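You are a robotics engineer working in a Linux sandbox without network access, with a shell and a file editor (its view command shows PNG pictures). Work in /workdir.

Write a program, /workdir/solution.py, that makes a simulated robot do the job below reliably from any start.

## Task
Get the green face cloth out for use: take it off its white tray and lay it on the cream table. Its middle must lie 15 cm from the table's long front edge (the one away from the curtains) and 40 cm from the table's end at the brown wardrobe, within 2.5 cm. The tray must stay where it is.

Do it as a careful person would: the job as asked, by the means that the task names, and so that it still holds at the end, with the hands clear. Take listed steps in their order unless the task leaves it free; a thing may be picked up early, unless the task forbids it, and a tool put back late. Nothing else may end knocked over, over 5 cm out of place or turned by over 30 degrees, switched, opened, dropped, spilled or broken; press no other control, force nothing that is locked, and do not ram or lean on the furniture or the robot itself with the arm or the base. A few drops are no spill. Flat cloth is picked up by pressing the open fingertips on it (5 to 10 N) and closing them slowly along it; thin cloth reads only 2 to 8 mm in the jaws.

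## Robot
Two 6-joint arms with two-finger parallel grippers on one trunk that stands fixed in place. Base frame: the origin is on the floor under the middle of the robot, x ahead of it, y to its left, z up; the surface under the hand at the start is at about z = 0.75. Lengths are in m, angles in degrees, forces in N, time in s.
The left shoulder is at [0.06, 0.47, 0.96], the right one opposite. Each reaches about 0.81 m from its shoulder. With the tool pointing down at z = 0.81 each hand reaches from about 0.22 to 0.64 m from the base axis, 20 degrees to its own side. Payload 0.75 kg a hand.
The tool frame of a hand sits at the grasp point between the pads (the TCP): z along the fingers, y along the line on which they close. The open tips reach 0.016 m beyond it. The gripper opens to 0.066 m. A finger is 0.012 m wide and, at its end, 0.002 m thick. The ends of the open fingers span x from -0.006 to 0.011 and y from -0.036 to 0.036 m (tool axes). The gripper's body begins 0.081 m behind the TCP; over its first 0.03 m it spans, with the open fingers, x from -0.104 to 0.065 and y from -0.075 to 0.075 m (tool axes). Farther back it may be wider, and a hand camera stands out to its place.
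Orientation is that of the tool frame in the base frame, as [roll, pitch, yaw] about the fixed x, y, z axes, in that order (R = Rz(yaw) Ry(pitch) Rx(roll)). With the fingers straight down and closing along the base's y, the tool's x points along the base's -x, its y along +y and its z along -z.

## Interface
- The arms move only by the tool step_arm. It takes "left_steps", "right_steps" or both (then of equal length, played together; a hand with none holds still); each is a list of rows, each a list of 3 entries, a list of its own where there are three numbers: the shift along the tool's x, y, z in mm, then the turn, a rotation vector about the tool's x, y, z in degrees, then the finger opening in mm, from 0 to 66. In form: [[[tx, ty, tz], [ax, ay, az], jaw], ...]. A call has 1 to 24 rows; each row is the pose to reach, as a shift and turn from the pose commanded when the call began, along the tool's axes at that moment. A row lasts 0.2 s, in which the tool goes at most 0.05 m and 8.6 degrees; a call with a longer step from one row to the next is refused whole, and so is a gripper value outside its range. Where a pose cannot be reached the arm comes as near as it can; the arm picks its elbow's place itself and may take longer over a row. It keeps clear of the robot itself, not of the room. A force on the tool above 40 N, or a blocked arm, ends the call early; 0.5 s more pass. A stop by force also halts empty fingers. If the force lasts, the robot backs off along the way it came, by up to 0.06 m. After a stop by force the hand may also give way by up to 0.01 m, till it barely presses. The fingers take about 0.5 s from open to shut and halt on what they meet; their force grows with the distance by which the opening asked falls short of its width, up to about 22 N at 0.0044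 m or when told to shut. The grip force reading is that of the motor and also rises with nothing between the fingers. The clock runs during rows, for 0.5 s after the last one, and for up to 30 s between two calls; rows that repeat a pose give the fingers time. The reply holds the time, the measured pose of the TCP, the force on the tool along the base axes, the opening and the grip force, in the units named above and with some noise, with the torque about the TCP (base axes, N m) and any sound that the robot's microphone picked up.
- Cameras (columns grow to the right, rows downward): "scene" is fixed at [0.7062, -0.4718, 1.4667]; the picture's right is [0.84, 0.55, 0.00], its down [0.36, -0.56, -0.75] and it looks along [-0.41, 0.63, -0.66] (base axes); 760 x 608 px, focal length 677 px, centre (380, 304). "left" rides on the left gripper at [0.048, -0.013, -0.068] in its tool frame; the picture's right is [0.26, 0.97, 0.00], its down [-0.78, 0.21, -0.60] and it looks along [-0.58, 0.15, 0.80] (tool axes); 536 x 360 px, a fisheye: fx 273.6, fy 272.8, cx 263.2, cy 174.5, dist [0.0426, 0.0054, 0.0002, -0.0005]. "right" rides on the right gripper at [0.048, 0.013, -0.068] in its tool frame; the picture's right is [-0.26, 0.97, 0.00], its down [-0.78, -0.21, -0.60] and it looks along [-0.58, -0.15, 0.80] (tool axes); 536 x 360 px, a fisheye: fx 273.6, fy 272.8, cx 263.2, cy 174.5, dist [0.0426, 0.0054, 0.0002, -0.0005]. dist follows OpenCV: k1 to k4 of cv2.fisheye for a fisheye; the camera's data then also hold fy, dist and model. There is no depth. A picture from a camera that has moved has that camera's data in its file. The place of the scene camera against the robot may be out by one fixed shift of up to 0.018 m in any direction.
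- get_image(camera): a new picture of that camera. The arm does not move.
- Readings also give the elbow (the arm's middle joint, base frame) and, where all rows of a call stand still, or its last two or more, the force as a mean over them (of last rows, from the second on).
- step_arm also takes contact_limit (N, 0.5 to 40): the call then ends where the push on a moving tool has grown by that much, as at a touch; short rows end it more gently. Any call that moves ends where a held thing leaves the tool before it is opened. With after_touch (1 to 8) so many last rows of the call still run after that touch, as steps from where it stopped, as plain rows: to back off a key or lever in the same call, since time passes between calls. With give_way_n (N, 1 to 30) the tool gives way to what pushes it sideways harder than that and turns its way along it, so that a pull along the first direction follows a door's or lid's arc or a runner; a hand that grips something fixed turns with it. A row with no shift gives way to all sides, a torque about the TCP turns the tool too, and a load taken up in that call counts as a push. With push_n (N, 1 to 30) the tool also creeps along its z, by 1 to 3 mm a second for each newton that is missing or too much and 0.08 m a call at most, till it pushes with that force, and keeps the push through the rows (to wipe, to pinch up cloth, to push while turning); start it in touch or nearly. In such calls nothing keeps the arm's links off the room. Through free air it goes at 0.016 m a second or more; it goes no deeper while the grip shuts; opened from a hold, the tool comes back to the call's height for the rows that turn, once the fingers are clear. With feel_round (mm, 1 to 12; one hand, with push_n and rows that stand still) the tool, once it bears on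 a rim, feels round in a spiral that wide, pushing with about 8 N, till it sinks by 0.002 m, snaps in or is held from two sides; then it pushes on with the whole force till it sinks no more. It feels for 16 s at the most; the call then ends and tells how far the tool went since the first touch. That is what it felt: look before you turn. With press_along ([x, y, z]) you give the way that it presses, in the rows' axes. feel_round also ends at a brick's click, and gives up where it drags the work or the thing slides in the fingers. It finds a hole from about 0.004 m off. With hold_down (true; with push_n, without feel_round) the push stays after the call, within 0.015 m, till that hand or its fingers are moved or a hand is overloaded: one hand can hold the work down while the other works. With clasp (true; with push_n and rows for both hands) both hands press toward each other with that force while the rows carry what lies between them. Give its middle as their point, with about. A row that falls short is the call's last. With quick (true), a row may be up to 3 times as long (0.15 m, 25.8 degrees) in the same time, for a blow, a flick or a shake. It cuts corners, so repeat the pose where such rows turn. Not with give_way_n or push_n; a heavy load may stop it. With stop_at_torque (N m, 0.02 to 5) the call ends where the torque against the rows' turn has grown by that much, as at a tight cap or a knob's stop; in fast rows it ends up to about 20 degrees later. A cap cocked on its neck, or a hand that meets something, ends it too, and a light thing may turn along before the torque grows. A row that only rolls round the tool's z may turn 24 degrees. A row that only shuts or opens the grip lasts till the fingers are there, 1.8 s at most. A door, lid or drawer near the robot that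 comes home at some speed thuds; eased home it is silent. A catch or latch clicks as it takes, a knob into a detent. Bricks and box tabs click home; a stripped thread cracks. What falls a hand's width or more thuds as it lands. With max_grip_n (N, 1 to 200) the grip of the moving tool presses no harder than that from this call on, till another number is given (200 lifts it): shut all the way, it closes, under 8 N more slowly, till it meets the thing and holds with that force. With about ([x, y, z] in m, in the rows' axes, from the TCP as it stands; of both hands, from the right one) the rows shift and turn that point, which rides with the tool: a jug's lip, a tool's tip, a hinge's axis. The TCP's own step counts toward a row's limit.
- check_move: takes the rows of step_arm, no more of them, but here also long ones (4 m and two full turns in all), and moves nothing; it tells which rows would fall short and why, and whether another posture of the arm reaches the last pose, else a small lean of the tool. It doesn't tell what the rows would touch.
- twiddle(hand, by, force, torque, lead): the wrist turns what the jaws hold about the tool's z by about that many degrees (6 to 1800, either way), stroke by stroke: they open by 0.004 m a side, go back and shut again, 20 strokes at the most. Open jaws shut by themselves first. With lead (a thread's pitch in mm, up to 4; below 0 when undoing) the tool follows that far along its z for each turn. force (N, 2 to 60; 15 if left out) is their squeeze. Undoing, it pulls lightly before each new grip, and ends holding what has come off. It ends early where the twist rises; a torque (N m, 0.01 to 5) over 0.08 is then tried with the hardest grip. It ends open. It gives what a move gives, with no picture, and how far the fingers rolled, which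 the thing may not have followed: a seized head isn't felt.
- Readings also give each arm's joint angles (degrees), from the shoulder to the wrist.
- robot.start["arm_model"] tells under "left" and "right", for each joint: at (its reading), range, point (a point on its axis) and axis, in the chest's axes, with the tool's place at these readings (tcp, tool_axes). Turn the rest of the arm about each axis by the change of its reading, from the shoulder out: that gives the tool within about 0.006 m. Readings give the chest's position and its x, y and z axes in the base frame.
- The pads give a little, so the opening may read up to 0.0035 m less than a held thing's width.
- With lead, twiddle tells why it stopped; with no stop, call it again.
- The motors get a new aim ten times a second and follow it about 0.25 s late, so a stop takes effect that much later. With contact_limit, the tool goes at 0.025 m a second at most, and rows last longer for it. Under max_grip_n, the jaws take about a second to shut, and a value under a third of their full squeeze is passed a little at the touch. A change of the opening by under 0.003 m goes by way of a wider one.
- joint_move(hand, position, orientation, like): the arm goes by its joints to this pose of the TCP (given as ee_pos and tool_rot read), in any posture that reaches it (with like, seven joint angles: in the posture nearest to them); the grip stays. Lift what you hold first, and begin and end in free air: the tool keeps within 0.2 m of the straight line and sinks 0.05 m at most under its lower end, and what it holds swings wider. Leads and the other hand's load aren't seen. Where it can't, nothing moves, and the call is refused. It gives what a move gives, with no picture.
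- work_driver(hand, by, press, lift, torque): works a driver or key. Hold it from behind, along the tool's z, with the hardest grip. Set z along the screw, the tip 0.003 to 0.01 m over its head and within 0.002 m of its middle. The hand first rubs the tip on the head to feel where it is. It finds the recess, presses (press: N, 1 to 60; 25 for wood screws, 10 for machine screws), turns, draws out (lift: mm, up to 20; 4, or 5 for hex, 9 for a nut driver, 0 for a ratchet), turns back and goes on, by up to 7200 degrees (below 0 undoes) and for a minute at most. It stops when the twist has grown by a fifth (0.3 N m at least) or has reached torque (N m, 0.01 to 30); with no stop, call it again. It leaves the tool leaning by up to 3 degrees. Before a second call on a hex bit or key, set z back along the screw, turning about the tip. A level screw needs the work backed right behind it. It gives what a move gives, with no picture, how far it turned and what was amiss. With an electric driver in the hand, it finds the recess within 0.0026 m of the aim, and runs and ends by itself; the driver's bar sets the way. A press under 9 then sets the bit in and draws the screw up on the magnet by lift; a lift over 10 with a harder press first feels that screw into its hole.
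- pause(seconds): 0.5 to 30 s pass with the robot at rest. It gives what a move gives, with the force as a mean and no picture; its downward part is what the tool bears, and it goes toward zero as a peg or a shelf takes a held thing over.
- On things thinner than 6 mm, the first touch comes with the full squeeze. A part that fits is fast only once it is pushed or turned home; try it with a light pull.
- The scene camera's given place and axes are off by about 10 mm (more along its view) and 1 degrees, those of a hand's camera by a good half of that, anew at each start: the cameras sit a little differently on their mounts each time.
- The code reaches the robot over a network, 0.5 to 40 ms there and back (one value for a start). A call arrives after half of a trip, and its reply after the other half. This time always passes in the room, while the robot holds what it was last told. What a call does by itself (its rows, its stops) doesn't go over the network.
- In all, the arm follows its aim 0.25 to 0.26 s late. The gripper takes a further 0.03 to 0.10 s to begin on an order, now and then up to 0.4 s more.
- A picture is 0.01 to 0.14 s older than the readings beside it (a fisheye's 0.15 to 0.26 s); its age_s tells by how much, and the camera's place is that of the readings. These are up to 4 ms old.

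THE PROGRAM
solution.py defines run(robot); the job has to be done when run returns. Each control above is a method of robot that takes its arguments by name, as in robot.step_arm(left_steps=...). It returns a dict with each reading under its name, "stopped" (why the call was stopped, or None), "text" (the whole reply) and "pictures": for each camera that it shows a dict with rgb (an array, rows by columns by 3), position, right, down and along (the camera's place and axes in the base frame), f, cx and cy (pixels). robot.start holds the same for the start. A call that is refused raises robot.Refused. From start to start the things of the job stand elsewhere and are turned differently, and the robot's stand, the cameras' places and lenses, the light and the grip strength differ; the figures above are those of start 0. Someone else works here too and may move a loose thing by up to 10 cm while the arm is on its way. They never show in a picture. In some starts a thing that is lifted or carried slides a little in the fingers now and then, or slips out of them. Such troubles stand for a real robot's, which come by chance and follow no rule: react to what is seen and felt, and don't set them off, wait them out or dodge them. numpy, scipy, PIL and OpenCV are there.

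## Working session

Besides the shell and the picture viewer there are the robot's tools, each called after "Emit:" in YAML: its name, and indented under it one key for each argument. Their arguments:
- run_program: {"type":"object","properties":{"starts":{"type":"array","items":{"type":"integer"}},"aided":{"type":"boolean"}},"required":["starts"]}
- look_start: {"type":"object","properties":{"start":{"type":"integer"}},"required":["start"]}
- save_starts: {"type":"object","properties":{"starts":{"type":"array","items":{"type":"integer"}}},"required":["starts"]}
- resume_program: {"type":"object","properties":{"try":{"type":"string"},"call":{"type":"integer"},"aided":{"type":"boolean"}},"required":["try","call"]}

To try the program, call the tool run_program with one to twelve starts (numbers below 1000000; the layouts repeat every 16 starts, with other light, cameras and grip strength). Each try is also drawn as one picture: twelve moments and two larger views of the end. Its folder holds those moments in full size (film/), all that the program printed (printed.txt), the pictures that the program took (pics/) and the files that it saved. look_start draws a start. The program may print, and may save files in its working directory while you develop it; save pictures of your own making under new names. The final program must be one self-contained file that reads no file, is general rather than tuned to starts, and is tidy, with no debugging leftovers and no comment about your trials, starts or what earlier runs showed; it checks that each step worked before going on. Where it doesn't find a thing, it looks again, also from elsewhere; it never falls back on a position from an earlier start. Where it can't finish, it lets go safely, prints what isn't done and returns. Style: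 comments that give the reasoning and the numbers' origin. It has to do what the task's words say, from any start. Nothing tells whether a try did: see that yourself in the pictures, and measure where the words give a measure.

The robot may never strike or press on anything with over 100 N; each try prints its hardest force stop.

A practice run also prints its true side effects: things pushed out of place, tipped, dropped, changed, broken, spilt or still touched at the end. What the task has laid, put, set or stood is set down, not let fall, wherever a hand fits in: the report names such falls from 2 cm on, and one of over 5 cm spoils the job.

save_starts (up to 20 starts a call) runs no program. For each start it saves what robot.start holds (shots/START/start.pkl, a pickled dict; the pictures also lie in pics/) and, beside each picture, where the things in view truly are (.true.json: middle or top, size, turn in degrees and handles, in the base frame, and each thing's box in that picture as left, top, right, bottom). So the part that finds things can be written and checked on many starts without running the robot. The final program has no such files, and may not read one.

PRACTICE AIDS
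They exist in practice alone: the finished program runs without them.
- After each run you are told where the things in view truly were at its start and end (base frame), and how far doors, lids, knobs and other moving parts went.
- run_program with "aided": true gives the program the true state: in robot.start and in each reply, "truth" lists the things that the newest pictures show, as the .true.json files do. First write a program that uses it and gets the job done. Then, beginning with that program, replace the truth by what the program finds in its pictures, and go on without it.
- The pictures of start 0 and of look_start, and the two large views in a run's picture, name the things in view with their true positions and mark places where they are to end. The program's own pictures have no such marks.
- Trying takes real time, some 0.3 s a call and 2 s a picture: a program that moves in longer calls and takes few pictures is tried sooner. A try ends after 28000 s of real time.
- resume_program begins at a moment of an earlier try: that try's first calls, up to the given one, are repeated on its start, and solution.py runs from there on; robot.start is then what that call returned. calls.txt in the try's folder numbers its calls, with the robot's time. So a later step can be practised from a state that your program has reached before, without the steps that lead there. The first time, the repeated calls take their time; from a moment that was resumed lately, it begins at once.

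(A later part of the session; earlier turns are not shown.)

View /workdir/pics/m_left_0.png

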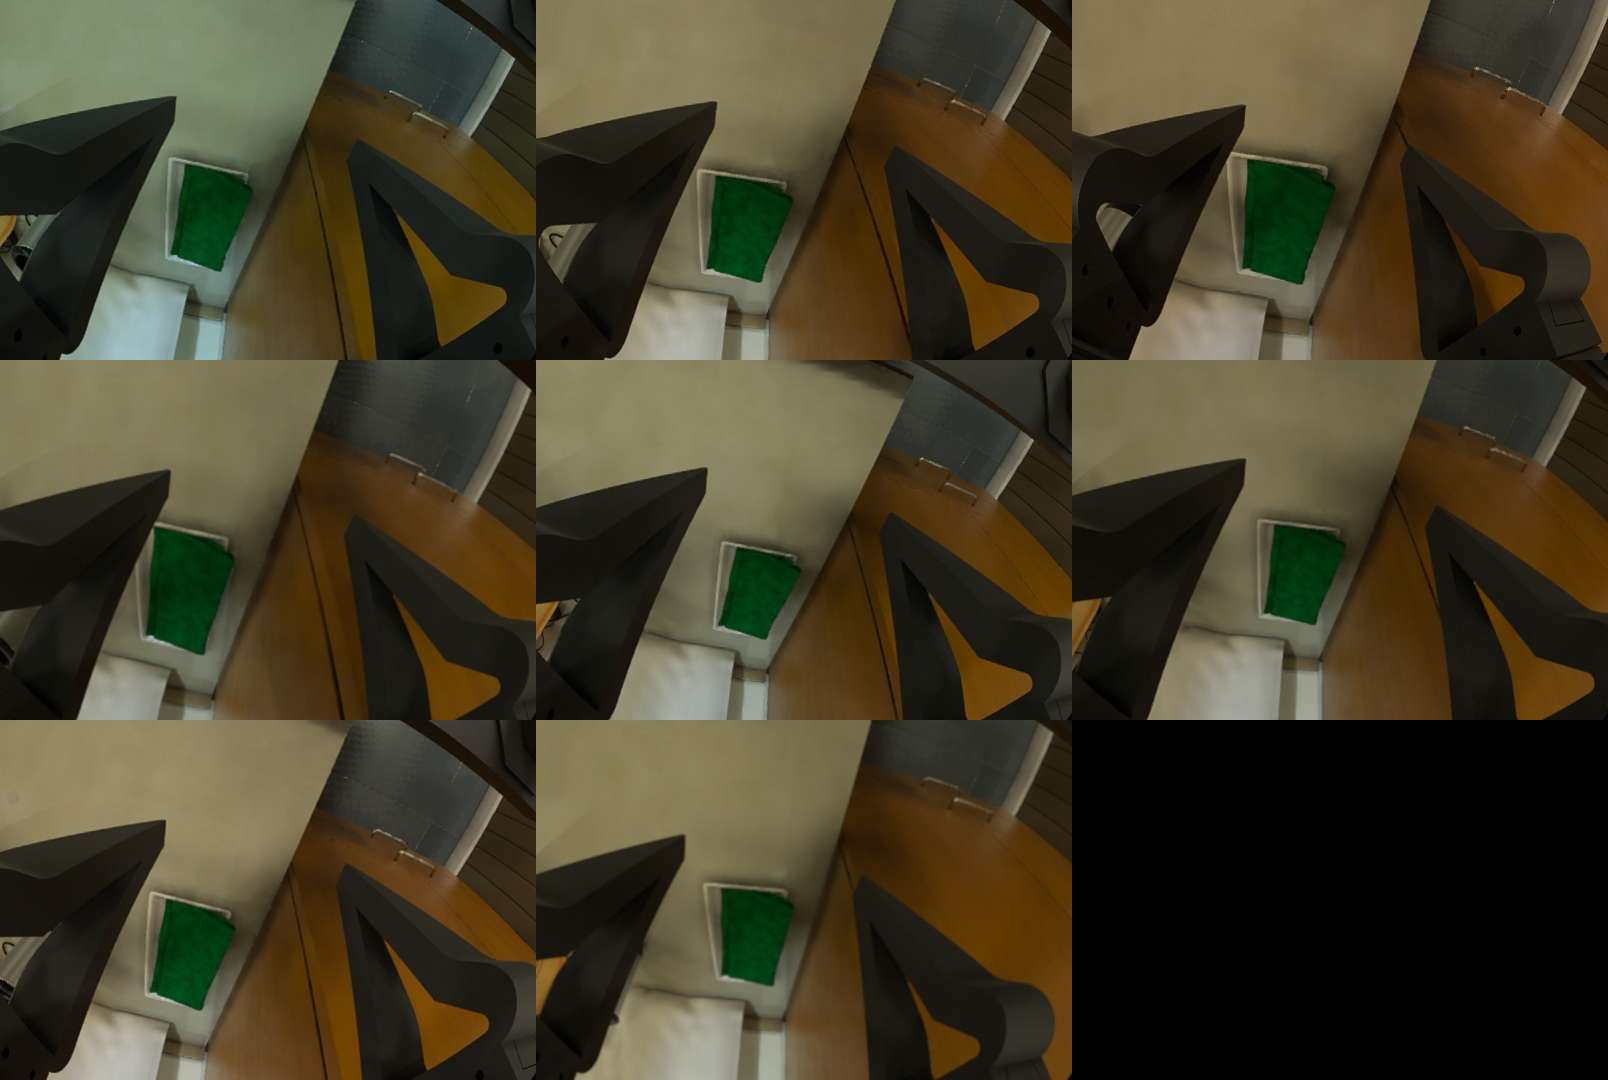

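View /workdir/pics/m_right_0.png

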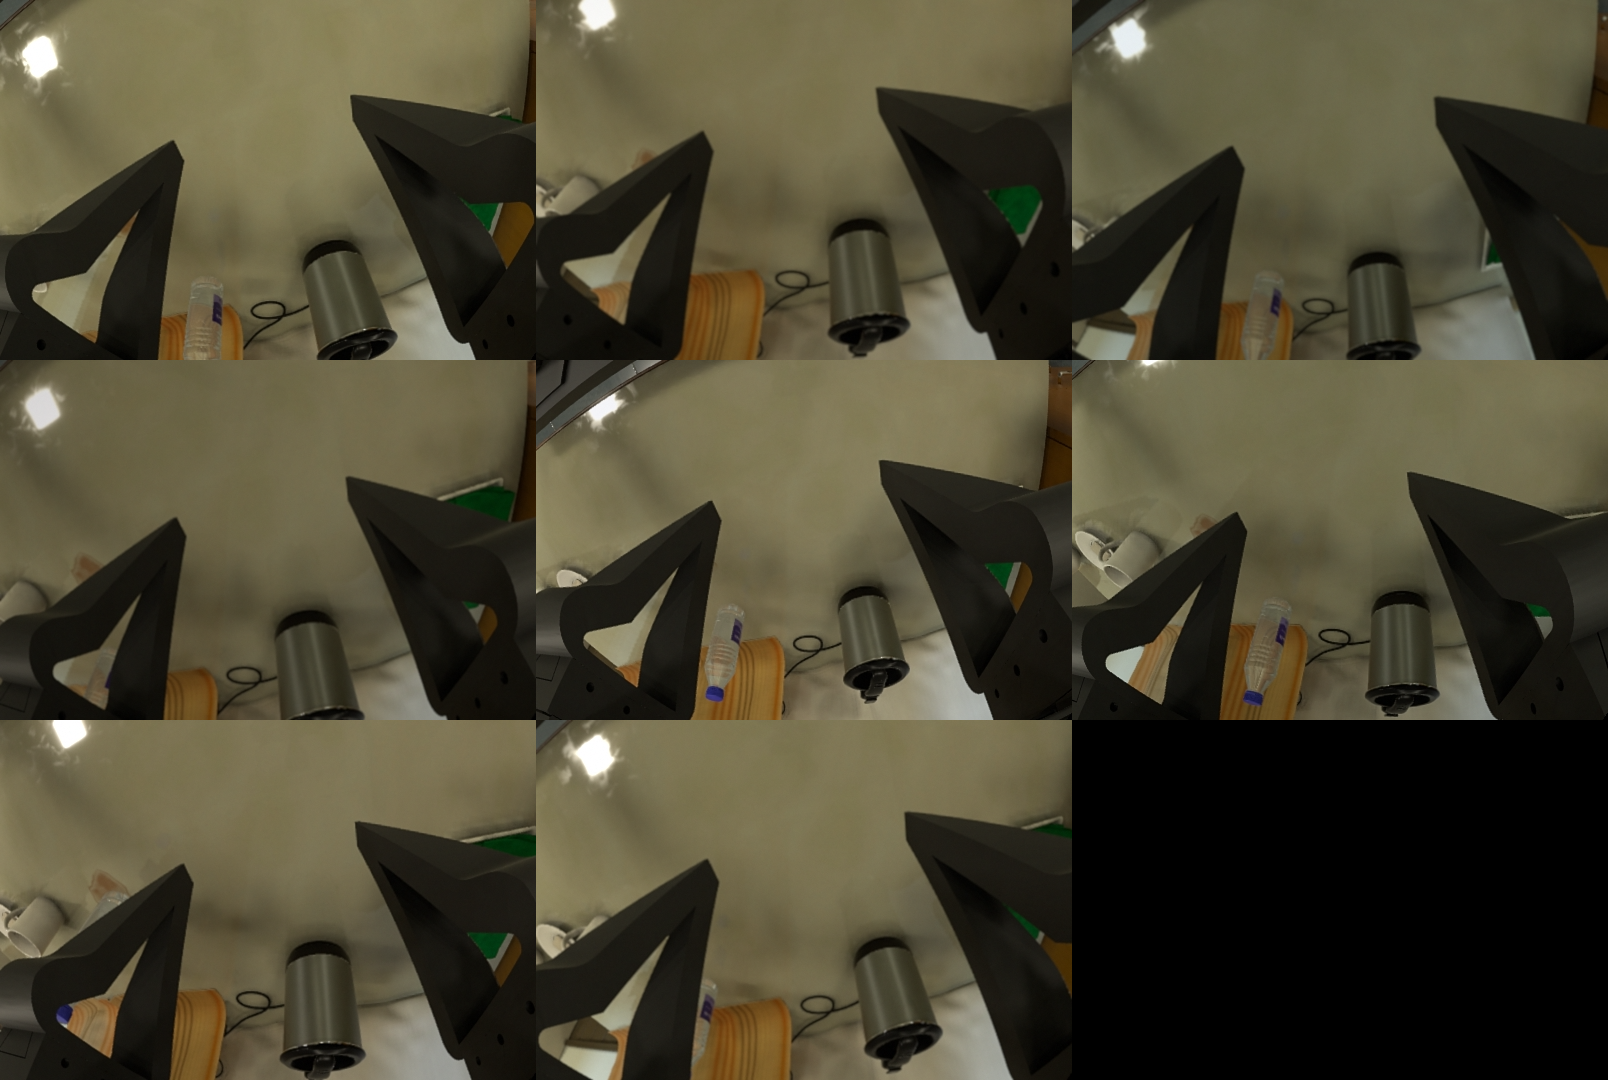

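Emit:
look_start:
  start: 9

```text
time_s: 0.0
left_ee_pos: [0.4184, 0.1867, 0.9599]
left_tool_rot: [179.7, -0.6, -179.7]
left_contact_force: [0.1, -0.4, -0.6]
left_ft_torque: [-0.03, -0.07, -0.03]
left_finger_gap: 0.066
left_grip_force: 0.0
left_joint angles: [38.2, 21.4, 0.0, 79.8, 0.2, 79.6, 38.5]
left_elbow: [0.1886, 0.3689, 1.22]
right_ee_pos: [0.3397, -0.098, 0.9911]
right_tool_rot: [-179.4, -0.5, -179.9]
right_contact_force: [0.5, -1.1, 0.6]
right_ft_torque: [0.05, -0.05, -0.02]
right_finger_gap: 0.066
right_grip_force: 0.1
right_joint angles: [53.0, 22.3, 0.0, 72.3, 0.1, 86.2, 52.9]
right_elbow: [0.1638, -0.3338, 1.2118]
chest position: [-0.0001, -0.0001, 0.96]
chest axes: [[1.0, 0.0, 0.0], [0.0, 1.0, 0.0], [0.0, 0.0, 1.0]]
pictures: runs/002_start9/pics/000_scene.png, runs/002_start9/pics/000_right.png, runs/002_start9/pics/000_left.png
```

```bash
cd /workdir; python3 -c "
from PIL import Image
a=Image.open('shots/9/pics/000_scene.png').crop((440,340,760,608)).resize((960,804),Image.LANCZOS)
b=Image.open('shots/13/pics/000_scene.png').crop((460,320,760,588)).resize((900,804),Image.LANCZOS)
im=Image.new('RGB',(1860,804)); im.paste(a,(0,0)); im.paste(b,(960,0)); im=im.point(lambda v:int(255*(v/255)**0.7)); im.save('pics/z.png')
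"; python3 -c "
import numpy,scipy,cv2;print(numpy.__version__,scipy.__version__,cv2.__version__)"; pip list 2>/dev/null | head -40
```

```text
2.3.5 1.16.1 4.12.0
```

View /workdir/pics/z.png

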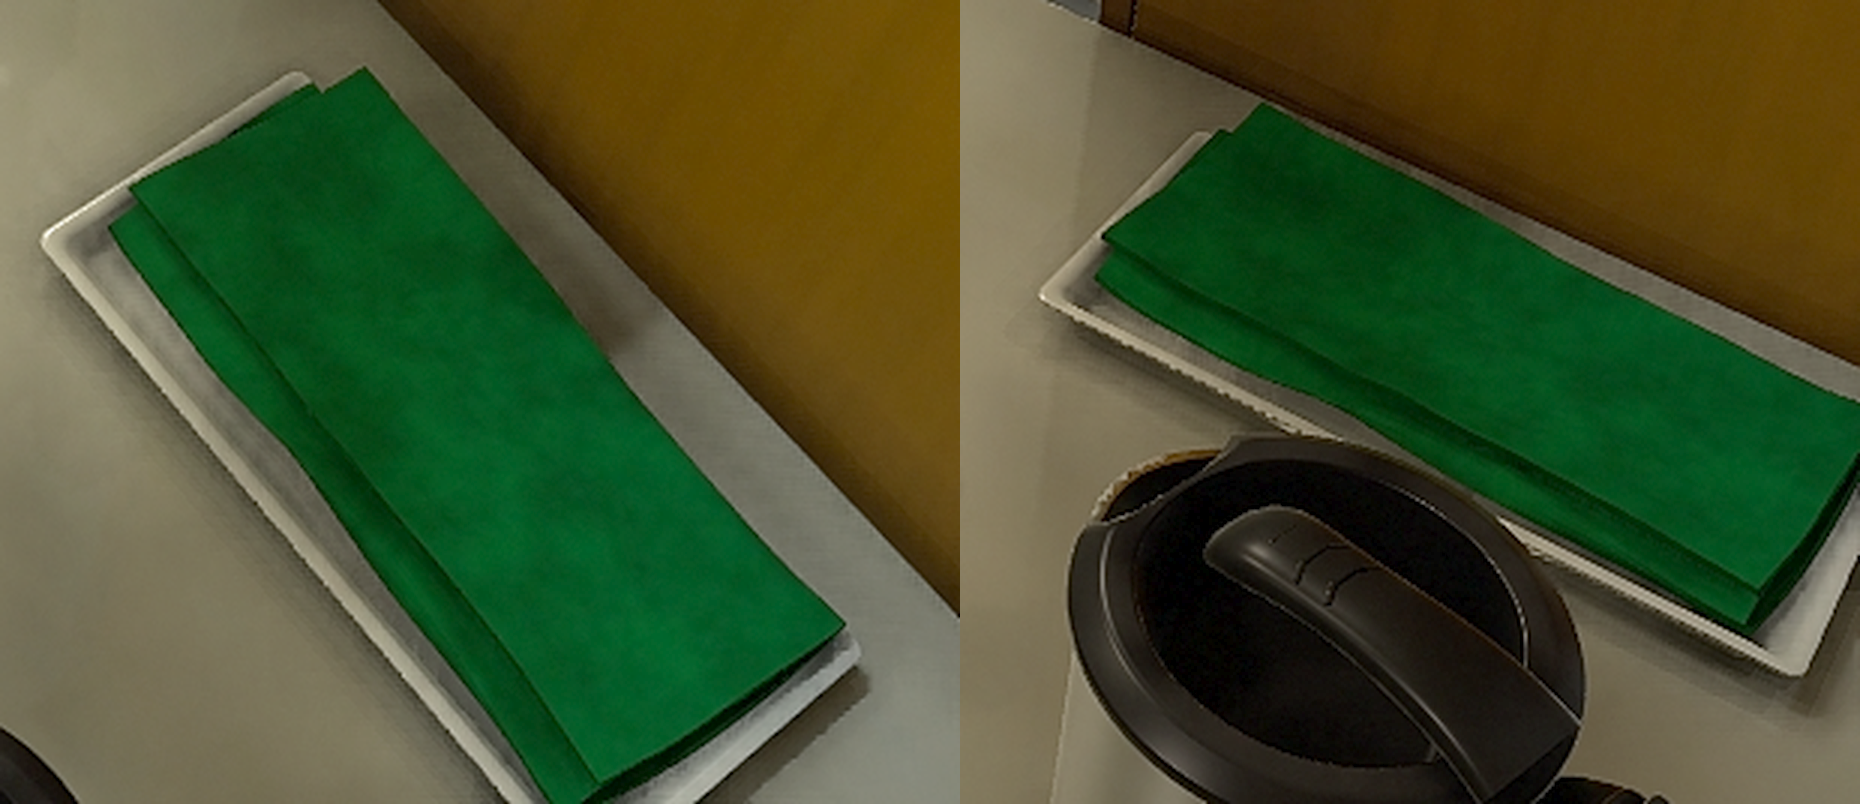

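View /workdir/runs/002_start9/pics/000_scene.png

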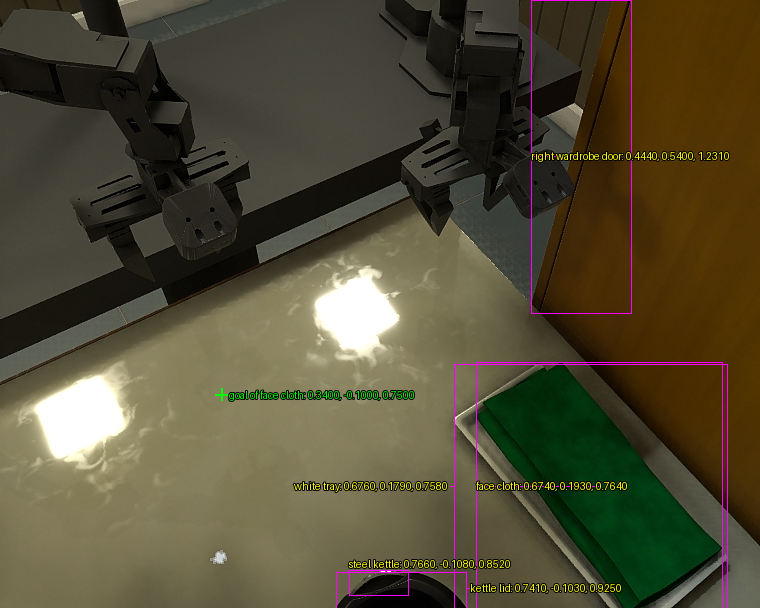

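```bash
mkdir -p /workdir/dev; cd /workdir/dev; cat > base.py <<'EOF'
import numpy as np, cv2, pickle, json
from scipy.spatial.transform import Rotation as Rot
from scipy.optimize import least_squares

def unit(v):
    v=np.asarray(v,float); return v/np.linalg.norm(v)
def rpy(a): return Rot.from_euler('xyz',a,degrees=True).as_matrix()
def tool_axes(heading,lean):
    """fingers down, leaning forward by lean toward heading (deg), closing across"""
    return Rot.from_euler('z',heading,degrees=True).as_matrix()@Rot.from_euler('y',-lean,degrees=True).as_matrix()@np.diag([-1.,1,-1])

class Model:
    def __init__(s,start,hand):
        m=start['arm_model'][hand]
        s.c=np.array(start['chest position']); 
        s.at=np.array(m['at']); s.pt=np.array(m['point']); s.ax=np.array(m['axis']); s.tcp=np.array(m['tcp']); s.R=np.array(m['tool_axes']).T
        s.rng=np.array(m['range'])
    def fk(s,q):
        R=np.eye(3); t=np.zeros(3); pts=[]
        for i in range(7):
            pts.append(R@s.pt[i]+t+s.c)
            if not s.ax[i].any(): continue
            Ri=Rot.from_rotvec(unit(s.ax[i])*np.radians(q[i]-s.at[i])).as_matrix()
            t=R@(s.pt[i]-Ri@s.pt[i])+t; R=R@Ri
        return R@s.tcp+t+s.c,R@s.R,np.array(pts)
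    def ik(s,p,R,q0=None):
        q0=np.array(s.at if q0 is None else q0,float); idx=[0,1,3,4,5,6]
        def f(x):
            q=q0.copy(); q[idx]=x; pp,RR,_=s.fk(q)
            return np.r_[pp-p,0.3*Rot.from_matrix(RR@R.T).as_rotvec()]
        r=least_squares(f,np.clip(q0[idx],s.rng[idx,0]+.1,s.rng[idx,1]-.1),bounds=(s.rng[idx,0],s.rng[idx,1]))
        q=q0.copy(); q[idx]=r.x
        return q,np.linalg.norm(r.fun)
EOF
python3 -c "
from base import *
np.set_printoptions(precision=3,suppress=True,linewidth=200)
d=pickle.load(open('../shots/0/start.pkl','rb'))
m=Model(d,'left')
print(m.R, rpy(d['left_tool_rot']))
for p in [(0.565,0.14,0.775),(0.58,0.14,0.775),(0.60,0.14,0.775),(0.58,0.11,0.775),(0.67,0.12,0.775)]:
  for head,lean in [(0,15),(0,20),(0,25),(0,30),(0,40),(0,50),(15,30),(30,30),(-15,30)]:
    R=tool_axes(head,lean); q,e=m.ik(np.array(p),R); _,_,pts=m.fk(q)
    u=unit((pts[5]-pts[1])[:2]); c=np.array([0.434,0.255])-pts[1][:2]
    print(p,head,lean,q,round(e,3),'wrist',pts[5],'reach',np.linalg.norm(pts[5]-pts[1]).round(3),'clear',round(u[0]*c[1]-u[1]*c[0],3))
"
```

```text
[[-1.     0.003 -0.008]
 [ 0.003  1.     0.007]
 [ 0.008  0.006 -1.   ]] [[-1.     0.004 -0.009]
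 [ 0.003  1.     0.007]
 [ 0.009  0.007 -1.   ]]
(0.565, 0.14, 0.775) 0 15 [ 36.04   55.96    0.     55.661 -10.478  56.641  40.87 ] 0.0 wrist [0.513 0.14  0.968] reach 0.561 clear 0.046
(0.565, 0.14, 0.775) 0 20 [ 37.064  53.38    0.     61.946 -15.676  49.597  45.639] 0.0 wrist [0.497 0.14  0.963] reach 0.547 clear 0.054
(0.565, 0.14, 0.775) 0 25 [ 38.105  51.434   0.     67.315 -22.29   43.36   51.965] 0.0 wrist [0.481 0.14  0.956] reach 0.535 clear 0.062
(0.565, 0.14, 0.775) 0 30 [ 39.151  50.035   0.     71.95  -30.756  38.066  60.258] 0.0 wrist [0.465 0.14  0.948] reach 0.523 clear 0.069
(0.565, 0.14, 0.775) 0 40 [ 41.214  48.706   0.     79.374 -54.17   31.463  83.585] 0.0 wrist [0.437 0.14  0.928] reach 0.502 clear 0.085
(0.565, 0.14, 0.775) 0 50 [ 43.144  49.166   0.     84.595 -81.476  31.966 111.027] 0.0 wrist [0.412 0.14  0.903] reach 0.486 clear 0.099
(0.565, 0.14, 0.775) 15 30 [ 41.042  53.758   0.     64.316 -33.187  49.175  75.251] 0.0 wrist [0.469 0.114 0.948] reach 0.542 clear 0.083
(0.565, 0.14, 0.775) 30 30 [ 42.218  59.136   0.     53.331 -32.638  61.843  86.461] 0.0 wrist [0.479 0.09  0.948] reach 0.565 clear 0.092
(0.565, 0.14, 0.775) -15 30 [ 36.657  47.718   0.     76.715 -22.173  29.235  38.517] 0.0 wrist [0.469 0.166 0.948] reach 0.51 clear 0.051
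(0.58, 0.14, 0.775) 0 15 [35.158 59.225  0.    49.094 -9.91  59.744 39.222] 0.0 wrist [0.528 0.14  0.968] reach 0.573 clear 0.04
(0.58, 0.14, 0.775) 0 20 [ 36.138  56.159   0.     56.335 -14.78   52.107  43.627] 0.0 wrist [0.512 0.14  0.963] reach 0.56 clear 0.047
(0.58, 0.14, 0.775) 0 25 [ 37.134  53.887   0.     62.329 -20.966  45.396  49.487] 0.0 wrist [0.496 0.14  0.956] reach 0.547 clear 0.054
(0.58, 0.14, 0.775) 0 30 [ 38.135  52.247   0.     67.412 -28.901  39.651  57.208] 0.0 wrist [0.48  0.14  0.948] reach 0.534 clear 0.062
(0.58, 0.14, 0.775) 0 40 [ 40.108  50.566   0.     75.439 -51.302  32.017  79.43 ] 0.0 wrist [0.452 0.14  0.928] reach 0.513 clear 0.077
(0.58, 0.14, 0.775) 0 50 [ 41.953  50.767   0.     81.044 -78.934  31.436 107.088] 0.0 wrist [0.427 0.14  0.903] reach 0.497 clear 0.09
(0.58, 0.14, 0.775) 15 30 [ 40.021  56.227   0.     59.267 -31.84   50.862  72.438] 0.0 wrist [0.484 0.114 0.948] reach 0.553 clear 0.076
(0.58, 0.14, 0.775) 30 30 [ 41.216  62.256   0.     46.974 -31.711  64.084  83.637] 0.0 wrist [0.494 0.09  0.948] reach 0.577 clear 0.085
(0.58, 0.14, 0.775) -15 30 [ 35.673  49.841   0.     72.35  -20.002  31.032  35.382] 0.0 wrist [0.484 0.166 0.948] reach 0.522 clear 0.043
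(0.6, 0.14, 0.775) 0 15 [34.038 64.797  0.    37.878 -9.165 65.132 36.967] 0.0 wrist [0.548 0.14  0.968] reach 0.59 clear 0.031
(0.6, 0.14, 0.775) 0 20 [ 34.964  60.549   0.     47.476 -13.622  56.17   40.957] 0.0 wrist [0.532 0.14  0.963] reach 0.576 clear 0.038
(0.6, 0.14, 0.775) 0 25 [ 35.904  57.622   0.     54.75  -19.257  48.622  46.241] 0.0 wrist [0.516 0.14  0.956] reach 0.563 clear 0.045
(0.6, 0.14, 0.775) 0 30 [ 36.849  55.545   0.     60.662 -26.49   42.18   53.222] 0.0 wrist [0.5   0.14  0.948] reach 0.55 clear 0.052
(0.6, 0.14, 0.775) 0 40 [ 38.709  53.285   0.     69.719 -47.35   33.099  73.803] 0.0 wrist [0.472 0.14  0.928] reach 0.529 clear 0.066
(0.6, 0.14, 0.775) 0 50 [ 40.447  53.095   0.     75.935 -75.006  30.945 101.355] 0.0 wrist [0.447 0.14  0.903] reach 0.512 clear 0.079
(0.6, 0.14, 0.775) 15 30 [ 38.725  60.042   0.     51.484 -29.989  53.657  68.571] 0.0 wrist [0.504 0.114 0.948] reach 0.569 clear 0.066
(0.6, 0.14, 0.775) 30 30 [ 39.939  67.68    0.     35.953 -30.333  68.252  79.337] 0.0 wrist [0.514 0.09  0.948] reach 0.592 clear 0.075
(0.6, 0.14, 0.775) -15 30 [ 34.43   52.959   0.     65.955 -17.382  33.795  31.531] 0.0 wrist [0.504 0.166 0.948] reach 0.538 clear 0.034
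(0.58, 0.11, 0.775) 0 15 [37.537 65.347  0.    36.77  -9.895 66.248 40.564] 0.0 wrist [0.528 0.11  0.968] reach 0.591 clear 0.057
(0.58, 0.11, 0.775) 0 20 [ 38.542  61.14    0.     46.283 -14.594  57.585  44.728] 0.0 wrist [0.512 0.11  0.963] reach 0.578 clear 0.065
(0.58, 0.11, 0.775) 0 25 [ 39.559  58.272   0.     53.432 -20.414  50.4    50.133] 0.0 wrist [0.496 0.11  0.956] reach 0.565 clear 0.072
(0.58, 0.11, 0.775) 0 30 [ 40.579  56.254   0.     59.212 -27.683  44.369  57.091] 0.0 wrist [0.48  0.11  0.948] reach 0.553 clear 0.08
(0.58, 0.11, 0.775) 0 40 [ 42.58   54.102   0.     68.008 -47.512  36.108  76.529] 0.0 wrist [0.452 0.11  0.928] reach 0.533 clear 0.095
(0.58, 0.11, 0.775) 0 50 [ 44.44   53.992   0.     73.98  -72.309  34.241 101.105] 0.0 wrist [0.427 0.11  0.903] reach 0.517 clear 0.108
(0.58, 0.11, 0.775) 15 30 [ 42.319  61.235   0.     49.054 -30.303  56.413  71.356] 0.0 wrist [0.484 0.084 0.948] reach 0.573 clear 0.093
(0.58, 0.11, 0.775) 30 30 [ 43.382  70.      0.     31.243 -30.206  71.995  81.144] 0.0 wrist [0.493 0.06  0.948] reach 0.597 clear 0.101
(0.58, 0.11, 0.775) -15 30 [ 38.261  53.297   0.     65.261 -20.006  35.209  36.949] 0.0 wrist [0.484 0.136 0.948] reach 0.54 clear 0.063
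(0.67, 0.12, 0.775) 0 15 [31.989 70.     0.    27.208 -8.357 65.278 33.911] 0.05 wrist [0.569 0.152 0.969] reach 0.6 clear 0.016
(0.67, 0.12, 0.775) 0 20 [ 32.749  70.      0.     28.245 -11.735  61.471  36.085] 0.039 wrist [0.564 0.146 0.964] reach 0.599 clear 0.022
(0.67, 0.12, 0.775) 0 25 [ 33.53   70.      0.     29.52  -15.581  57.525  38.839] 0.029 wrist [0.559 0.14  0.957] reach 0.598 clear 0.027
(0.67, 0.12, 0.775) 0 30 [ 34.33   70.      0.     31.063 -20.063  53.459  42.345] 0.019 wrist [0.553 0.133 0.949] reach 0.597 clear 0.033
(0.67, 0.12, 0.775) 0 40 [ 35.963  70.      0.     35.082 -31.944  45.213  52.654] 0.003 wrist [0.539 0.122 0.928] reach 0.593 clear 0.046
(0.67, 0.12, 0.775) 0 50 [ 37.438  67.252   0.     45.802 -52.74   35.789  73.019] 0.0 wrist [0.517 0.12  0.903] reach 0.578 clear 0.057
(0.67, 0.12, 0.775) 15 30 [ 35.967  70.      0.     30.771 -26.084  58.71   59.835] 0.034 wrist [0.543 0.119 0.95 ] reach 0.597 clear 0.046
(0.67, 0.12, 0.775) 30 30 [ 37.067  70.      0.     30.279 -29.351  64.619  74.939] 0.052 wrist [0.537 0.11  0.953] reach 0.597 clear 0.054
(0.67, 0.12, 0.775) -15 30 [ 32.218  70.      0.     31.19  -11.047  49.685  22.063] 0.01 wrist [0.565 0.152 0.948] reach 0.597 clear 0.018
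```

```bash
cd /workdir/dev; cat > motion.py <<'EOF'

class Bot:
    def __init__(s,robot):
        s.r=robot; s.now=dict(robot.start); s.shots=[]; s.jaw={h:1000*robot.start[h+'_finger_gap'] for h in('left','right')}
        s.jaw={h:min(66,j) for h,j in s.jaw.items()}
    def pose(s,h): return np.array(s.now[h+'_ee_pos']),rpy(s.now[h+'_tool_rot'])
    def log(s,h,tag=''):
        n=s.now
        print(tag,'t',n['time_s'],h,n[h+'_ee_pos'],n[h+'_tool_rot'],'F',n[h+'_contact_force'],'gap',n[h+'_finger_gap'],n[h+'_grip_force'],'stop',n['stopped'])
        for t in n.get('truth') or []:
            if t['name'] in('face cloth','white tray'): print('    ',{k:v for k,v in t.items() if k in('name','centre','corners','top_z')})
    def rows(s,h,rows,**kw):
        rep=s.r.step_arm(**{h+'_steps':rows},**kw); s.now.update(rep); s.now['truth']=rep.get('truth'); s.jaw[h]=rows[-1][2]; return rep
    def path(s,h,way,jaw=None,step=0.035,turn=6,**kw):
        p0,R0=s.pose(h); jaw=s.jaw[h] if jaw is None else jaw
        poses=[]; pa,Ra=p0,R0
        for p,R in way:
            p=np.array(p,float); R=Ra if R is None else R
            rv=Rot.from_matrix(Ra.T@R).as_rotvec()
            n=int(max(1,np.ceil(np.linalg.norm(p-pa)/step),np.ceil(np.degrees(np.linalg.norm(rv))/turn)))
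            for k in range(1,n+1): poses.append((pa+(p-pa)*k/n,Ra@Rot.from_rotvec(rv*k/n).as_matrix()))
            pa,Ra=p,R
        while poses:
            part,poses=poses[:24],poses[24:]
            rows=[[(1000*R0.T@(p-p0)).tolist(),Rot.from_matrix(R0.T@R).as_rotvec(degrees=True).tolist(),float(jaw)] for p,R in part]
            rep=s.rows(h,rows,**kw)
            if rep['stopped']: break
            p0,R0=part[-1]
        return rep
    def go(s,h,p,R=None,**kw): return s.path(h,[(p,R)],**kw)
    def shot(s,cam,tag=''):
        rep=s.r.get_image(camera=cam)
        pic=rep['pictures'][cam]
        s.shots.append(dict(cam=cam,tag=tag,pic=pic,read={k:v for k,v in s.now.items() if k not in('pictures','arm_model')},truth=rep.get('truth')))
        for t in rep.get('truth') or []:
            if t['name'] in('face cloth',): print('    shot',tag,{k:v for k,v in t.items() if k in('name','centre','corners','top_z')})
        return pic
    def save(s): pickle.dump(s.shots,open('shots.pkl','wb'))
EOF
cat > e1.py <<'EOF'

def run(robot):
    b=Bot(robot); h='left'
    try:
        b.log(h)
        rep=b.go(h,(0.42,0.11,0.95),tool_axes(0,20)); b.log(h); print(rep.keys(), rep['text'], list(rep['pictures']))
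        b.shot('left','a')
        b.go(h,(0.52,0.13,0.87),tool_axes(0,32)); b.log(h)
        b.shot('left','b')
        b.go(h,(0.575,0.135,0.82),tool_axes(0,32)); b.log(h)
        b.shot('left','c'); b.shot('scene','c')
        p,R=b.pose(h); down=(R.T@[0,0,-1]).tolist()
        rep=b.go(h,p+[0,0,-0.02],step=0.005); b.log(h)
        rep=b.rows(h,[[[0,0,0],[0,0,0],66]]*10,push_n=6,press_along=down); b.log(h); print(rep['text'])
        b.shot('left','d'); b.shot('scene','d')
        rep=b.rows(h,[[[0,0,0],[0,0,0],float(j)] for j in np.linspace(60,0,12)]+[[[0,0,0],[0,0,0],0]]*2,push_n=6,press_along=down); b.log(h); print(rep['text'])
        b.shot('left','e'); b.shot('scene','e')
        p,R=b.pose(h)
        b.go(h,p+[0,0,0.08],step=0.015); b.log(h)
        b.shot('left','f'); b.shot('scene','f')
        b.go(h,p+[0,-0.02,0.2],tool_axes(0,45),step=0.02); b.log(h)
        b.shot('left','g'); b.shot('scene','g')
        b.go(h,p+[-0.06,-0.06,0.3],tool_axes(0,45),step=0.02); b.log(h)
        b.shot('left','h'); b.shot('scene','h')
    finally:
        b.save()
EOF
cat base.py motion.py e1.py > ../solution.py
```

```text
(no output)
```

Emit:
run_program:
  starts: [0]
  aided: true

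```text
start 0: the program ran to its end; ended at 21 s after 23 calls; force stops 0; side effects: green cloth is still touched; picture: runs/003_start0/film.png
truly, at the start (base frame, m): face cloth middle [0.674, 0.142, 0.764]; table front strip top [0.32, -0.416, 0.75], turned -90.0 degrees; kettle lid middle [0.741, -0.153, 0.925], turned -13.0 degrees; right wardrobe door middle [0.444, 0.49, 1.231], turned to 0.0 degrees (shut 0.0, open 86.0); bottle cap middle [0.724, -0.388, 0.955], turned 162.0 degrees; steel kettle middle [0.766, -0.158, 0.852], turned -13.0 degrees; kettle base middle [0.739, -0.152, 0.761], turned -13.0 degrees; water bottle middle [0.724, -0.388, 0.854], turned 162.0 degrees
truly, at the end (base frame, m): face cloth middle [0.554, 0.072, 1.001]; table front strip top [0.32, -0.416, 0.75], turned -90.0 degrees; kettle lid middle [0.741, -0.153, 0.925], turned -13.0 degrees; white tray middle [0.676, 0.129, 0.758], turned -88.0 degrees; bottle cap middle [0.724, -0.388, 0.955], turned 162.0 degrees; steel kettle middle [0.766, -0.158, 0.852], turned -13.0 degrees; kettle switch middle [0.83, -0.173, 0.943], turned to 0.0 degrees (shut 0.0, open 14.0); kettle base middle [0.739, -0.152, 0.761], turned -13.0 degrees; water bottle middle [0.724, -0.388, 0.854], turned 162.0 degrees
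truly, parts that move: right wardrobe door turns from 0 (shut) to 86 (open) degrees: 0 at the start, 0 to 0 on the way, 0 at the end; kettle switch turns from 0 (shut) to 14 (open) degrees: 0 at the start, 0 to 0 on the way, 0 at the end
entre': [0.674, 0.138, 0.764], 'corners': [[0.798, 0.076, 0.765], [0.802, 0.197, 0.771], [0.561, 0.175, 0.761], [0.552, 0.101, 0.756]], 'top_z': 0.791}
    shot e {'name': 'face cloth', 'centre': [0.674, 0.138, 0.764], 'corners': [[0.798, 0.076, 0.765], [0.802, 0.197, 0.771], [0.561, 0.175, 0.761], [0.552, 0.101, 0.756]], 'top_z': 0.791}
 t 16.1 left [0.5756, 0.1365, 0.8187] [178.4, 30.8, 178.9] F [1.0, -0.3, -7.9] gap 0.0134 14.9 stop None
     {'name': 'face cloth', 'centre': [0.659, 0.138, 0.778], 'corners': [[0.788, 0.19, 0.765], [0.548, 0.171, 0.768], [0.536, 0.121, 0.806], [0.775, 0.07, 0.772]], 'top_z': 0.832}
     {'name': 'white tray', 'centre': [0.676, 0.129, 0.758]}
    shot f {'name': 'face cloth', 'centre': [0.659, 0.138, 0.778], 'corners': [[0.788, 0.19, 0.765], [0.548, 0.171, 0.768], [0.536, 0.121, 0.806], [0.775, 0.07, 0.772]], 'top_z': 0.832}
    shot f {'name': 'face cloth', 'centre': [0.659, 0.138, 0.778], 'corners': [[0.788, 0.19, 0.765], [0.548, 0.171, 0.768], [0.536, 0.121, 0.806], [0.775, 0.07, 0.772]], 'top_z': 0.832}
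 t 18.8 left [0.5846, 0.1124, 0.9782] [179.8, 44.5, -180.0] F [-0.2, 2.0, -8.0] gap 0.0134 14.4 stop None
     {'name': 'face cloth', 'centre': [0.617, 0.118, 0.897], 'corners': [[0.665, 0.165, 0.784], [0.615, 0.177, 0.936], [0.549, 0.097, 0.957], [0.643, 0.057, 0.785]], 'top_z': 0.988}
     {'name': 'white tray', 'centre': [0.676, 0.129, 0.758]}
    shot g {'name': 'face cloth', 'centre': [0.618, 0.118, 0.897], 'corners': [[0.666, 0.166, 0.785], [0.616, 0.177, 0.936], [0.549, 0.097, 0.958], [0.644, 0.058, 0.785]], 'top_z': 0.988}
    shot g {'name': 'face cloth', 'centre': [0.618, 0.118, 0.897], 'corners': [[0.668, 0.167, 0.786], [0.616, 0.177, 0.937], [0.549, 0.097, 0.958], [0.645, 0.059, 0.785]], 'top_z': 0.988}
 t 20.8 left [0.5241, 0.069, 1.0817] [-180.0, 45.7, -179.9] F [-0.9, 1.3, -8.7] gap 0.0134 15.0 stop None
     {'name': 'face cloth', 'centre': [0.553, 0.073, 1.0], 'corners': [[0.597, 0.118, 0.886], [0.555, 0.133, 1.039], [0.488, 0.054, 1.06], [0.569, 0.011, 0.889]], 'top_z': 1.091}
     {'name': 'white tray', 'centre': [0.676, 0.129, 0.758]}
    shot h {'name': 'face cloth', 'centre': [0.554, 0.073, 1.0], 'corners': [[0.598, 0.117, 0.886], [0.562, 0.135, 1.031], [0.488, 0.054, 1.061], [0.569, 0.01, 0.889]], 'top_z': 1.092}
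    shot h {'name': 'face cloth', 'centre': [0.554, 0.072, 1.001], 'corners': [[0.598, 0.115, 0.886], [0.562, 0.135, 1.031], [0.488, 0.054, 1.061], [0.57, 0.009, 0.89]], 'top_z': 1.092}
```

```bash
cd /workdir; ls runs runs/003_start0 runs/003_start0/*; cut -c1-260 runs/003_start0/printed.txt | head -120
```

```text
runs/003_start0/calls.txt
runs/003_start0/film.png
runs/003_start0/printed.txt
runs/003_start0/shots.pkl
runs/003_start0/solution.py

runs:
002_start9
003_start0

runs/003_start0:
calls.txt
film
film.png
pics
printed.txt
shots.pkl
solution.py

runs/003_start0/film:
00_0s.png
01_4s.png
02_4s.png
03_8s.png
04_14s.png
05_14s.png
06_14s.png
07_16s.png
08_19s.png
09_21s.png
10_21s.png
11_21s.png

runs/003_start0/pics:
000_left.json
000_left.png
000_right.json
000_right.png
000_scene.json
000_scene.png
002_left.json
002_left.png
004_left.json
004_left.png
006_left.json
006_left.png
007_scene.json
007_scene.png
010_left.json
010_left.png
011_scene.json
011_scene.png
014_left.json
014_left.png
015_scene.json
015_scene.png
017_left.json
017_left.png
018_scene.json
018_scene.png
020_left.json
020_left.png
021_scene.json
021_scene.png
023_left.json
023_left.png
024_scene.json
024_scene.png
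 t 0.0 left [0.3178, 0.1567, 1.0626] [179.6, -0.5, 179.8] F [-0.4, 0.3, 0.1] gap 0.0661 0.1 stop None
     {'name': 'face cloth', 'centre': [0.674, 0.142, 0.764], 'corners': [[0.801, 0.078, 0.765], [0.807, 0.199, 0.773], [0.55, 0.202, 0.783], [0.545, 0.084, 0.763]], 'top_z': 0.783}
 t 1.6 left [0.4191, 0.1097, 0.9586] [-179.3, 19.9, -179.7] F [1.9, -2.1, 5.9] gap 0.0661 0.1 stop None
     {'name': 'face cloth', 'centre': [0.674, 0.142, 0.764], 'corners': [[0.801, 0.078, 0.765], [0.807, 0.199, 0.773], [0.55, 0.202, 0.783], [0.545, 0.084, 0.763]], 'top_z': 0.783}
     {'name': 'white tray', 'centre': [0.676, 0.129, 0.758]}
dict_keys(['stopped', 'text', 'time_s', 'left_ee_pos', 'left_tool_rot', 'left_contact_force', 'left_ft_torque', 'left_finger_gap', 'left_grip_force', 'left_joint angles', 'left_elbow', 'right_ee_pos', 'right_tool_rot', 'right_contact_force', 'right_ft_torque',
left_ee_pos: [0.4191, 0.1097, 0.9586]
left_tool_rot: [-179.3, 19.9, -179.7]
left_contact_force: [1.9, -2.1, 5.9]
left_ft_torque: [0.18, 0.24, 0.05]
left_finger_gap: 0.0661
left_grip_force: 0.1
left_joint angles: [50.9, 22.4, 0.0, 80.8, -16.6, 64.4, 56.5]
left_elbow: [0.1668, 0.3403, 1.2166]
right_ee_pos: [0.3769, -0.1823, 0.9847]
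right_tool_rot: [-179.4, -0.3, -179.9]
right_contact_force: [-2.6, -2.1, -2.7]
right_ft_torque: [0.31, -0.16, 0.0]
right_finger_gap: 0.0661
right_grip_force: 0.1
right_joint angles: [42.3, 14.9, 0.0, 84.8, -0.2, 81.1, 42.2]
right_elbow: [0.1623, -0.3777, 1.2344]
left joints allow a turn about the tool's z of: [230.0, -110.0]
chest position: [0.0, 0.0, 0.9599]
chest axes: [[1.0, 0.0, 0.0], [0.0, 1.0, 0.0], [0.0, 0.0, 1.0]] []
    shot a {'name': 'face cloth', 'centre': [0.674, 0.142, 0.764], 'corners': [[0.801, 0.078, 0.765], [0.807, 0.199, 0.773], [0.55, 0.202, 0.783], [0.545, 0.084, 0.763]], 'top_z': 0.783}
 t 3.0 left [0.5168, 0.1323, 0.8637] [179.4, 31.5, 179.8] F [-12.6, 11.0, 1.7] gap 0.0661 0.0 stop None
     {'name': 'face cloth', 'centre': [0.674, 0.142, 0.764], 'corners': [[0.801, 0.078, 0.765], [0.807, 0.199, 0.773], [0.55, 0.202, 0.783], [0.545, 0.084, 0.763]], 'top_z': 0.783}
     {'name': 'white tray', 'centre': [0.676, 0.129, 0.758]}
    shot b {'name': 'face cloth', 'centre': [0.674, 0.142, 0.764], 'corners': [[0.801, 0.078, 0.765], [0.807, 0.199, 0.773], [0.55, 0.202, 0.783], [0.545, 0.084, 0.763]], 'top_z': 0.783}
 t 4.2 left [0.5764, 0.1343, 0.8219] [179.7, 32.2, -180.0] F [-14.9, 11.2, 3.0] gap 0.0661 0.0 stop None
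     {'name': 'face cloth', 'centre': [0.674, 0.142, 0.764], 'corners': [[0.801, 0.078, 0.765], [0.807, 0.199, 0.773], [0.55, 0.202, 0.783], [0.545, 0.084, 0.763]], 'top_z': 0.783}
     {'name': 'white tray', 'centre': [0.676, 0.129, 0.758]}
    shot c {'name': 'face cloth', 'centre': [0.674, 0.142, 0.764], 'corners': [[0.801, 0.078, 0.765], [0.807, 0.199, 0.773], [0.55, 0.202, 0.783], [0.545, 0.084, 0.763]], 'top_z': 0.783}
    shot c {'name': 'face cloth', 'centre': [0.674, 0.142, 0.764], 'corners': [[0.801, 0.078, 0.765], [0.807, 0.199, 0.773], [0.55, 0.202, 0.783], [0.545, 0.084, 0.763]], 'top_z': 0.783}
 t 5.8 left [0.5788, 0.1326, 0.8034] [-179.9, 32.6, 180.0] F [-2.6, 0.8, 4.9] gap 0.0661 0.0 stop None
     {'name': 'face cloth', 'centre': [0.674, 0.142, 0.764], 'corners': [[0.801, 0.078, 0.765], [0.807, 0.199, 0.773], [0.55, 0.202, 0.783], [0.545, 0.084, 0.763]], 'top_z': 0.783}
     {'name': 'white tray', 'centre': [0.676, 0.129, 0.758]}
 t 8.3 left [0.5805, 0.1318, 0.781] [-179.8, 33.1, 179.8] F [-10.0, 6.7, 10.8] gap 0.0661 0.1 stop None
     {'name': 'face cloth', 'centre': [0.675, 0.142, 0.763], 'corners': [[0.801, 0.078, 0.765], [0.807, 0.199, 0.773], [0.545, 0.182, 0.773], [0.546, 0.084, 0.761]], 'top_z': 0.788}
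     {'name': 'white tray', 'centre': [0.676, 0.129, 0.758]}
time_s: 8.3
left_ee_pos: [0.5805, 0.1318, 0.781]
left_tool_rot: [-179.8, 33.1, 179.8]
left_contact_force: [-10.0, 6.7, 10.8]
left_mean force: [-5.95, 4.07, 6.66]
left_ft_torque: [0.47, 0.25, 0.25]
left_finger_gap: 0.0661
left_grip_force: 0.1
left_joint angles: [39.3, 51.7, 0.0, 68.4, -33.7, 37.9, 61.9]
left_elbow: [0.2735, 0.2933, 1.1002]
right_ee_pos: [0.3769, -0.1823, 0.9849]
right_tool_rot: [-179.4, -0.3, -179.9]
right_contact_force: [-1.5, -1.3, -0.6]
right_mean force: [-1.34, -1.38, -1.19]
right_ft_torque: [0.25, -0.1, -0.05]
right_finger_gap: 0.0661
right_grip_force: 0.1
right_joint angles: [42.3, 14.9, 0.0, 84.7, -0.2, 81.1, 42.2]
right_elbow: [0.1623, -0.3777, 1.2344]
left joints allow a turn about the tool's z of: [230.0, -110.0]
chest position: [-0.0001, 0.0, 0.9599]
chest axes: [[1.0, 0.0, 0.0001], [0.0, 1.0, 0.0], [-0.0001, 0.0, 1.0]]
    shot d {'name': 'face cloth', 'centre': [0.675, 0.142, 0.763], 'corners': [[0.801, 0.078, 0.765], [0.807, 0.199, 0.773], [0.545, 0.182, 0.773], [0.546, 0.084, 0.761]], 'top_z': 0.788}
    shot d {'name': 'face cloth', 'centre': [0.675, 0.142, 0.763], 'corners': [[0.801, 0.078, 0.765], [0.807, 0.199, 0.773], [0.545, 0.182, 0.773], [0.546, 0.084, 0.761]], 'top_z': 0.788}
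 t 14.3 left [0.5847, 0.1307, 0.7796] [-178.8, 33.8, -179.6] F [-3.8, 2.8, 10.8] gap 0.0143 16.2 stop None
     {'name': 'face cloth', 'centre': [0.674, 0.138, 0.764], 'corners': [[0.798, 0.076, 0.765], [0.802, 0.197, 0.771], [0.561, 0.175, 0.761], [0.552, 0.101, 0.756]], 'top_z': 0.791}
     {'name': 'white tray', 'centre': [0.676, 0.129, 0.758]}
time_s: 14.3
left_ee_pos: [0.5847, 0.1307, 0.7796]
left_tool_rot: [-178.8, 33.8, -179.6]
left_contact_force: [-3.8, 2.8, 10.8]
left_mean force: [-6.96, 5.57, 10.41]
left_ft_torque: [0.29, 0.14, 0.19]
left_finger_gap: 0.0143
left_grip_force: 16.2
left_joint angles: [39.1, 52.3, 0.0, 67.9, -34.2, 36.9, 62.7]
left_elbow: [0.2722, 0.2952, 1.0951]
right_ee_pos: [0.3769, -0.1823, 0.9849]
right_tool_rot: [-179.3, -0.3, -179.9]
right_contact_force: [-1.5, -0.9, -0.6]
right_mean force: [-1.06, -1.02, -0.78]
right_ft_torque: [0.14, -0.05, 0.03]
right_finger_gap: 0.0661
right_grip_force: 0.1
right_joint angles: [42.3, 14.9, 0.0, 84.7, -0.2, 81.2, 42.2]
right_elbow: [0.1623, -0.3777, 1.2344]
left joints allow a turn about the tool's z of: [230.0, -110.0]
chest position: [-0.0002, 0.0, 0.9599]
chest axes: [[1.0, 0.0, 0.0002], [0.0, 1.0, 0.0], [-0.0002, 0.0, 1.0]]
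    shot e {'name': 'face cloth', 'centre': [0.674, 0.138, 0.764], 'corners': [[0.798, 0.076, 0.765], [0.802, 0.197, 0.771], [0.561, 0.175, 0.761], [0.552, 0.101, 0.756]], 'top_z': 0.791}
    shot e {'name': 'face cloth', 'centre': [0.674, 0.138, 0.764], 'corners': [[0.798, 0.076, 0.765], [0.802, 0.197, 0.771], [0.561, 0.175, 0.761], [0.552, 0.101, 0.756]], 'top_z': 0.791}
 t 16.1 left [0.5756, 0.1365, 0.8187] [178.4, 30.8, 178.9] F [1.0, -0.3, -7.9] gap 0.0134 14.9 stop None
     {'name': 'face cloth', 'centre': [0.659, 0.138, 0.778], 'corners': [[0.788, 0.19, 0.765], [0.548, 0.171, 0.768], [0.536, 0.121, 0.806], [0.775, 0.07, 0.772]], 'top_z': 0.832}
     {'name': 'white tray', 'centre': [0.676, 0.129, 0.758]}
    shot f {'name': 'face cloth', 'centre': [0.659, 0.138, 0.778], 'corners': [[0.788, 0.19, 0.765], [0.548, 0.171, 0.768], [0.536, 0.121, 0.806], [0.775, 0.07, 0.772]], 'top_z': 0.832}
    shot f {'name': 'face cloth', 'centre': [0.659, 0.138, 0.778], 'corners': [[0.788, 0.19, 0.765], [0.548, 0.171, 0.768], [0.536, 0.121, 0.806], [0.775, 0.07, 0.772]], 'top_z': 0.832}
 t 18.8 left [0.5846, 0.1124, 0.9782] [179.8, 44.5, -180.0] F [-0.2, 2.0, -8.0] gap 0.0134 14.4 stop None
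     {'name': 'face cloth', 'centre': [0.617, 0.118, 0.897], 'corners': [[0.665, 0.165, 0.784], [0.615, 0.177, 0.936], [0.549, 0.097, 0.957], [0.643, 0.057, 0.785]], 'top_z': 0.988}
     {'name': 'white tray', 'centre': [0.676, 0.129, 0.758]}
    shot g {'name': 'face cloth', 'centre': [0.618, 0.118, 0.897], 'corners': [[0.666, 0.166, 0.785], [0.616, 0.177, 0.936], [0.549, 0.097, 0.958], [0.644, 0.058, 0.785]], 'top_z': 0.988}
    shot g {'name': 'face cloth', 'centre': [0.618, 0.118, 0.897], 'corners': [[0.668, 0.167, 0.786], [0.616, 0.177, 0.937], [0.549, 0.097, 0.958], [0.645, 0.059, 0.785]], 'top_z': 0.988}
 t 20.8 left [0.5241, 0.069, 1.0817] [-180.0, 45.7, -179.9] F [-0.9, 1.3, -8.7] gap 0.0134 15.0 stop None
     {'name': 'face cloth', 'centre': [0.553, 0.073, 1.0], 'corners': [[0.597, 0.118, 0.886], [0.555, 0.133, 1.039], [0.488, 0.054, 1.06], [0.569, 0.011, 0.889]], 'top_z': 1.091}
     {'name': 'white tray', 'centre': [0.676, 0.129, 0.758]}
    shot h {'name': 'face cloth', 'centre': [0.554, 0.073, 1.0], 'corners': [[0.598, 0.117, 0.886], [0.562, 0.135, 1.031], [0.488, 0.054, 1.061], [0.569, 0.01, 0.889]], 'top_z': 1.092}
    shot h {'name': 'face cloth', 'centre': [0.554, 0.072, 1.001], 'corners': [[0.598, 0.115, 0.886], [0.562, 0.135, 1.031], [0.488, 0.054, 1.061], [0.57, 0.009, 0.89]], 'top_z': 1.092}
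```

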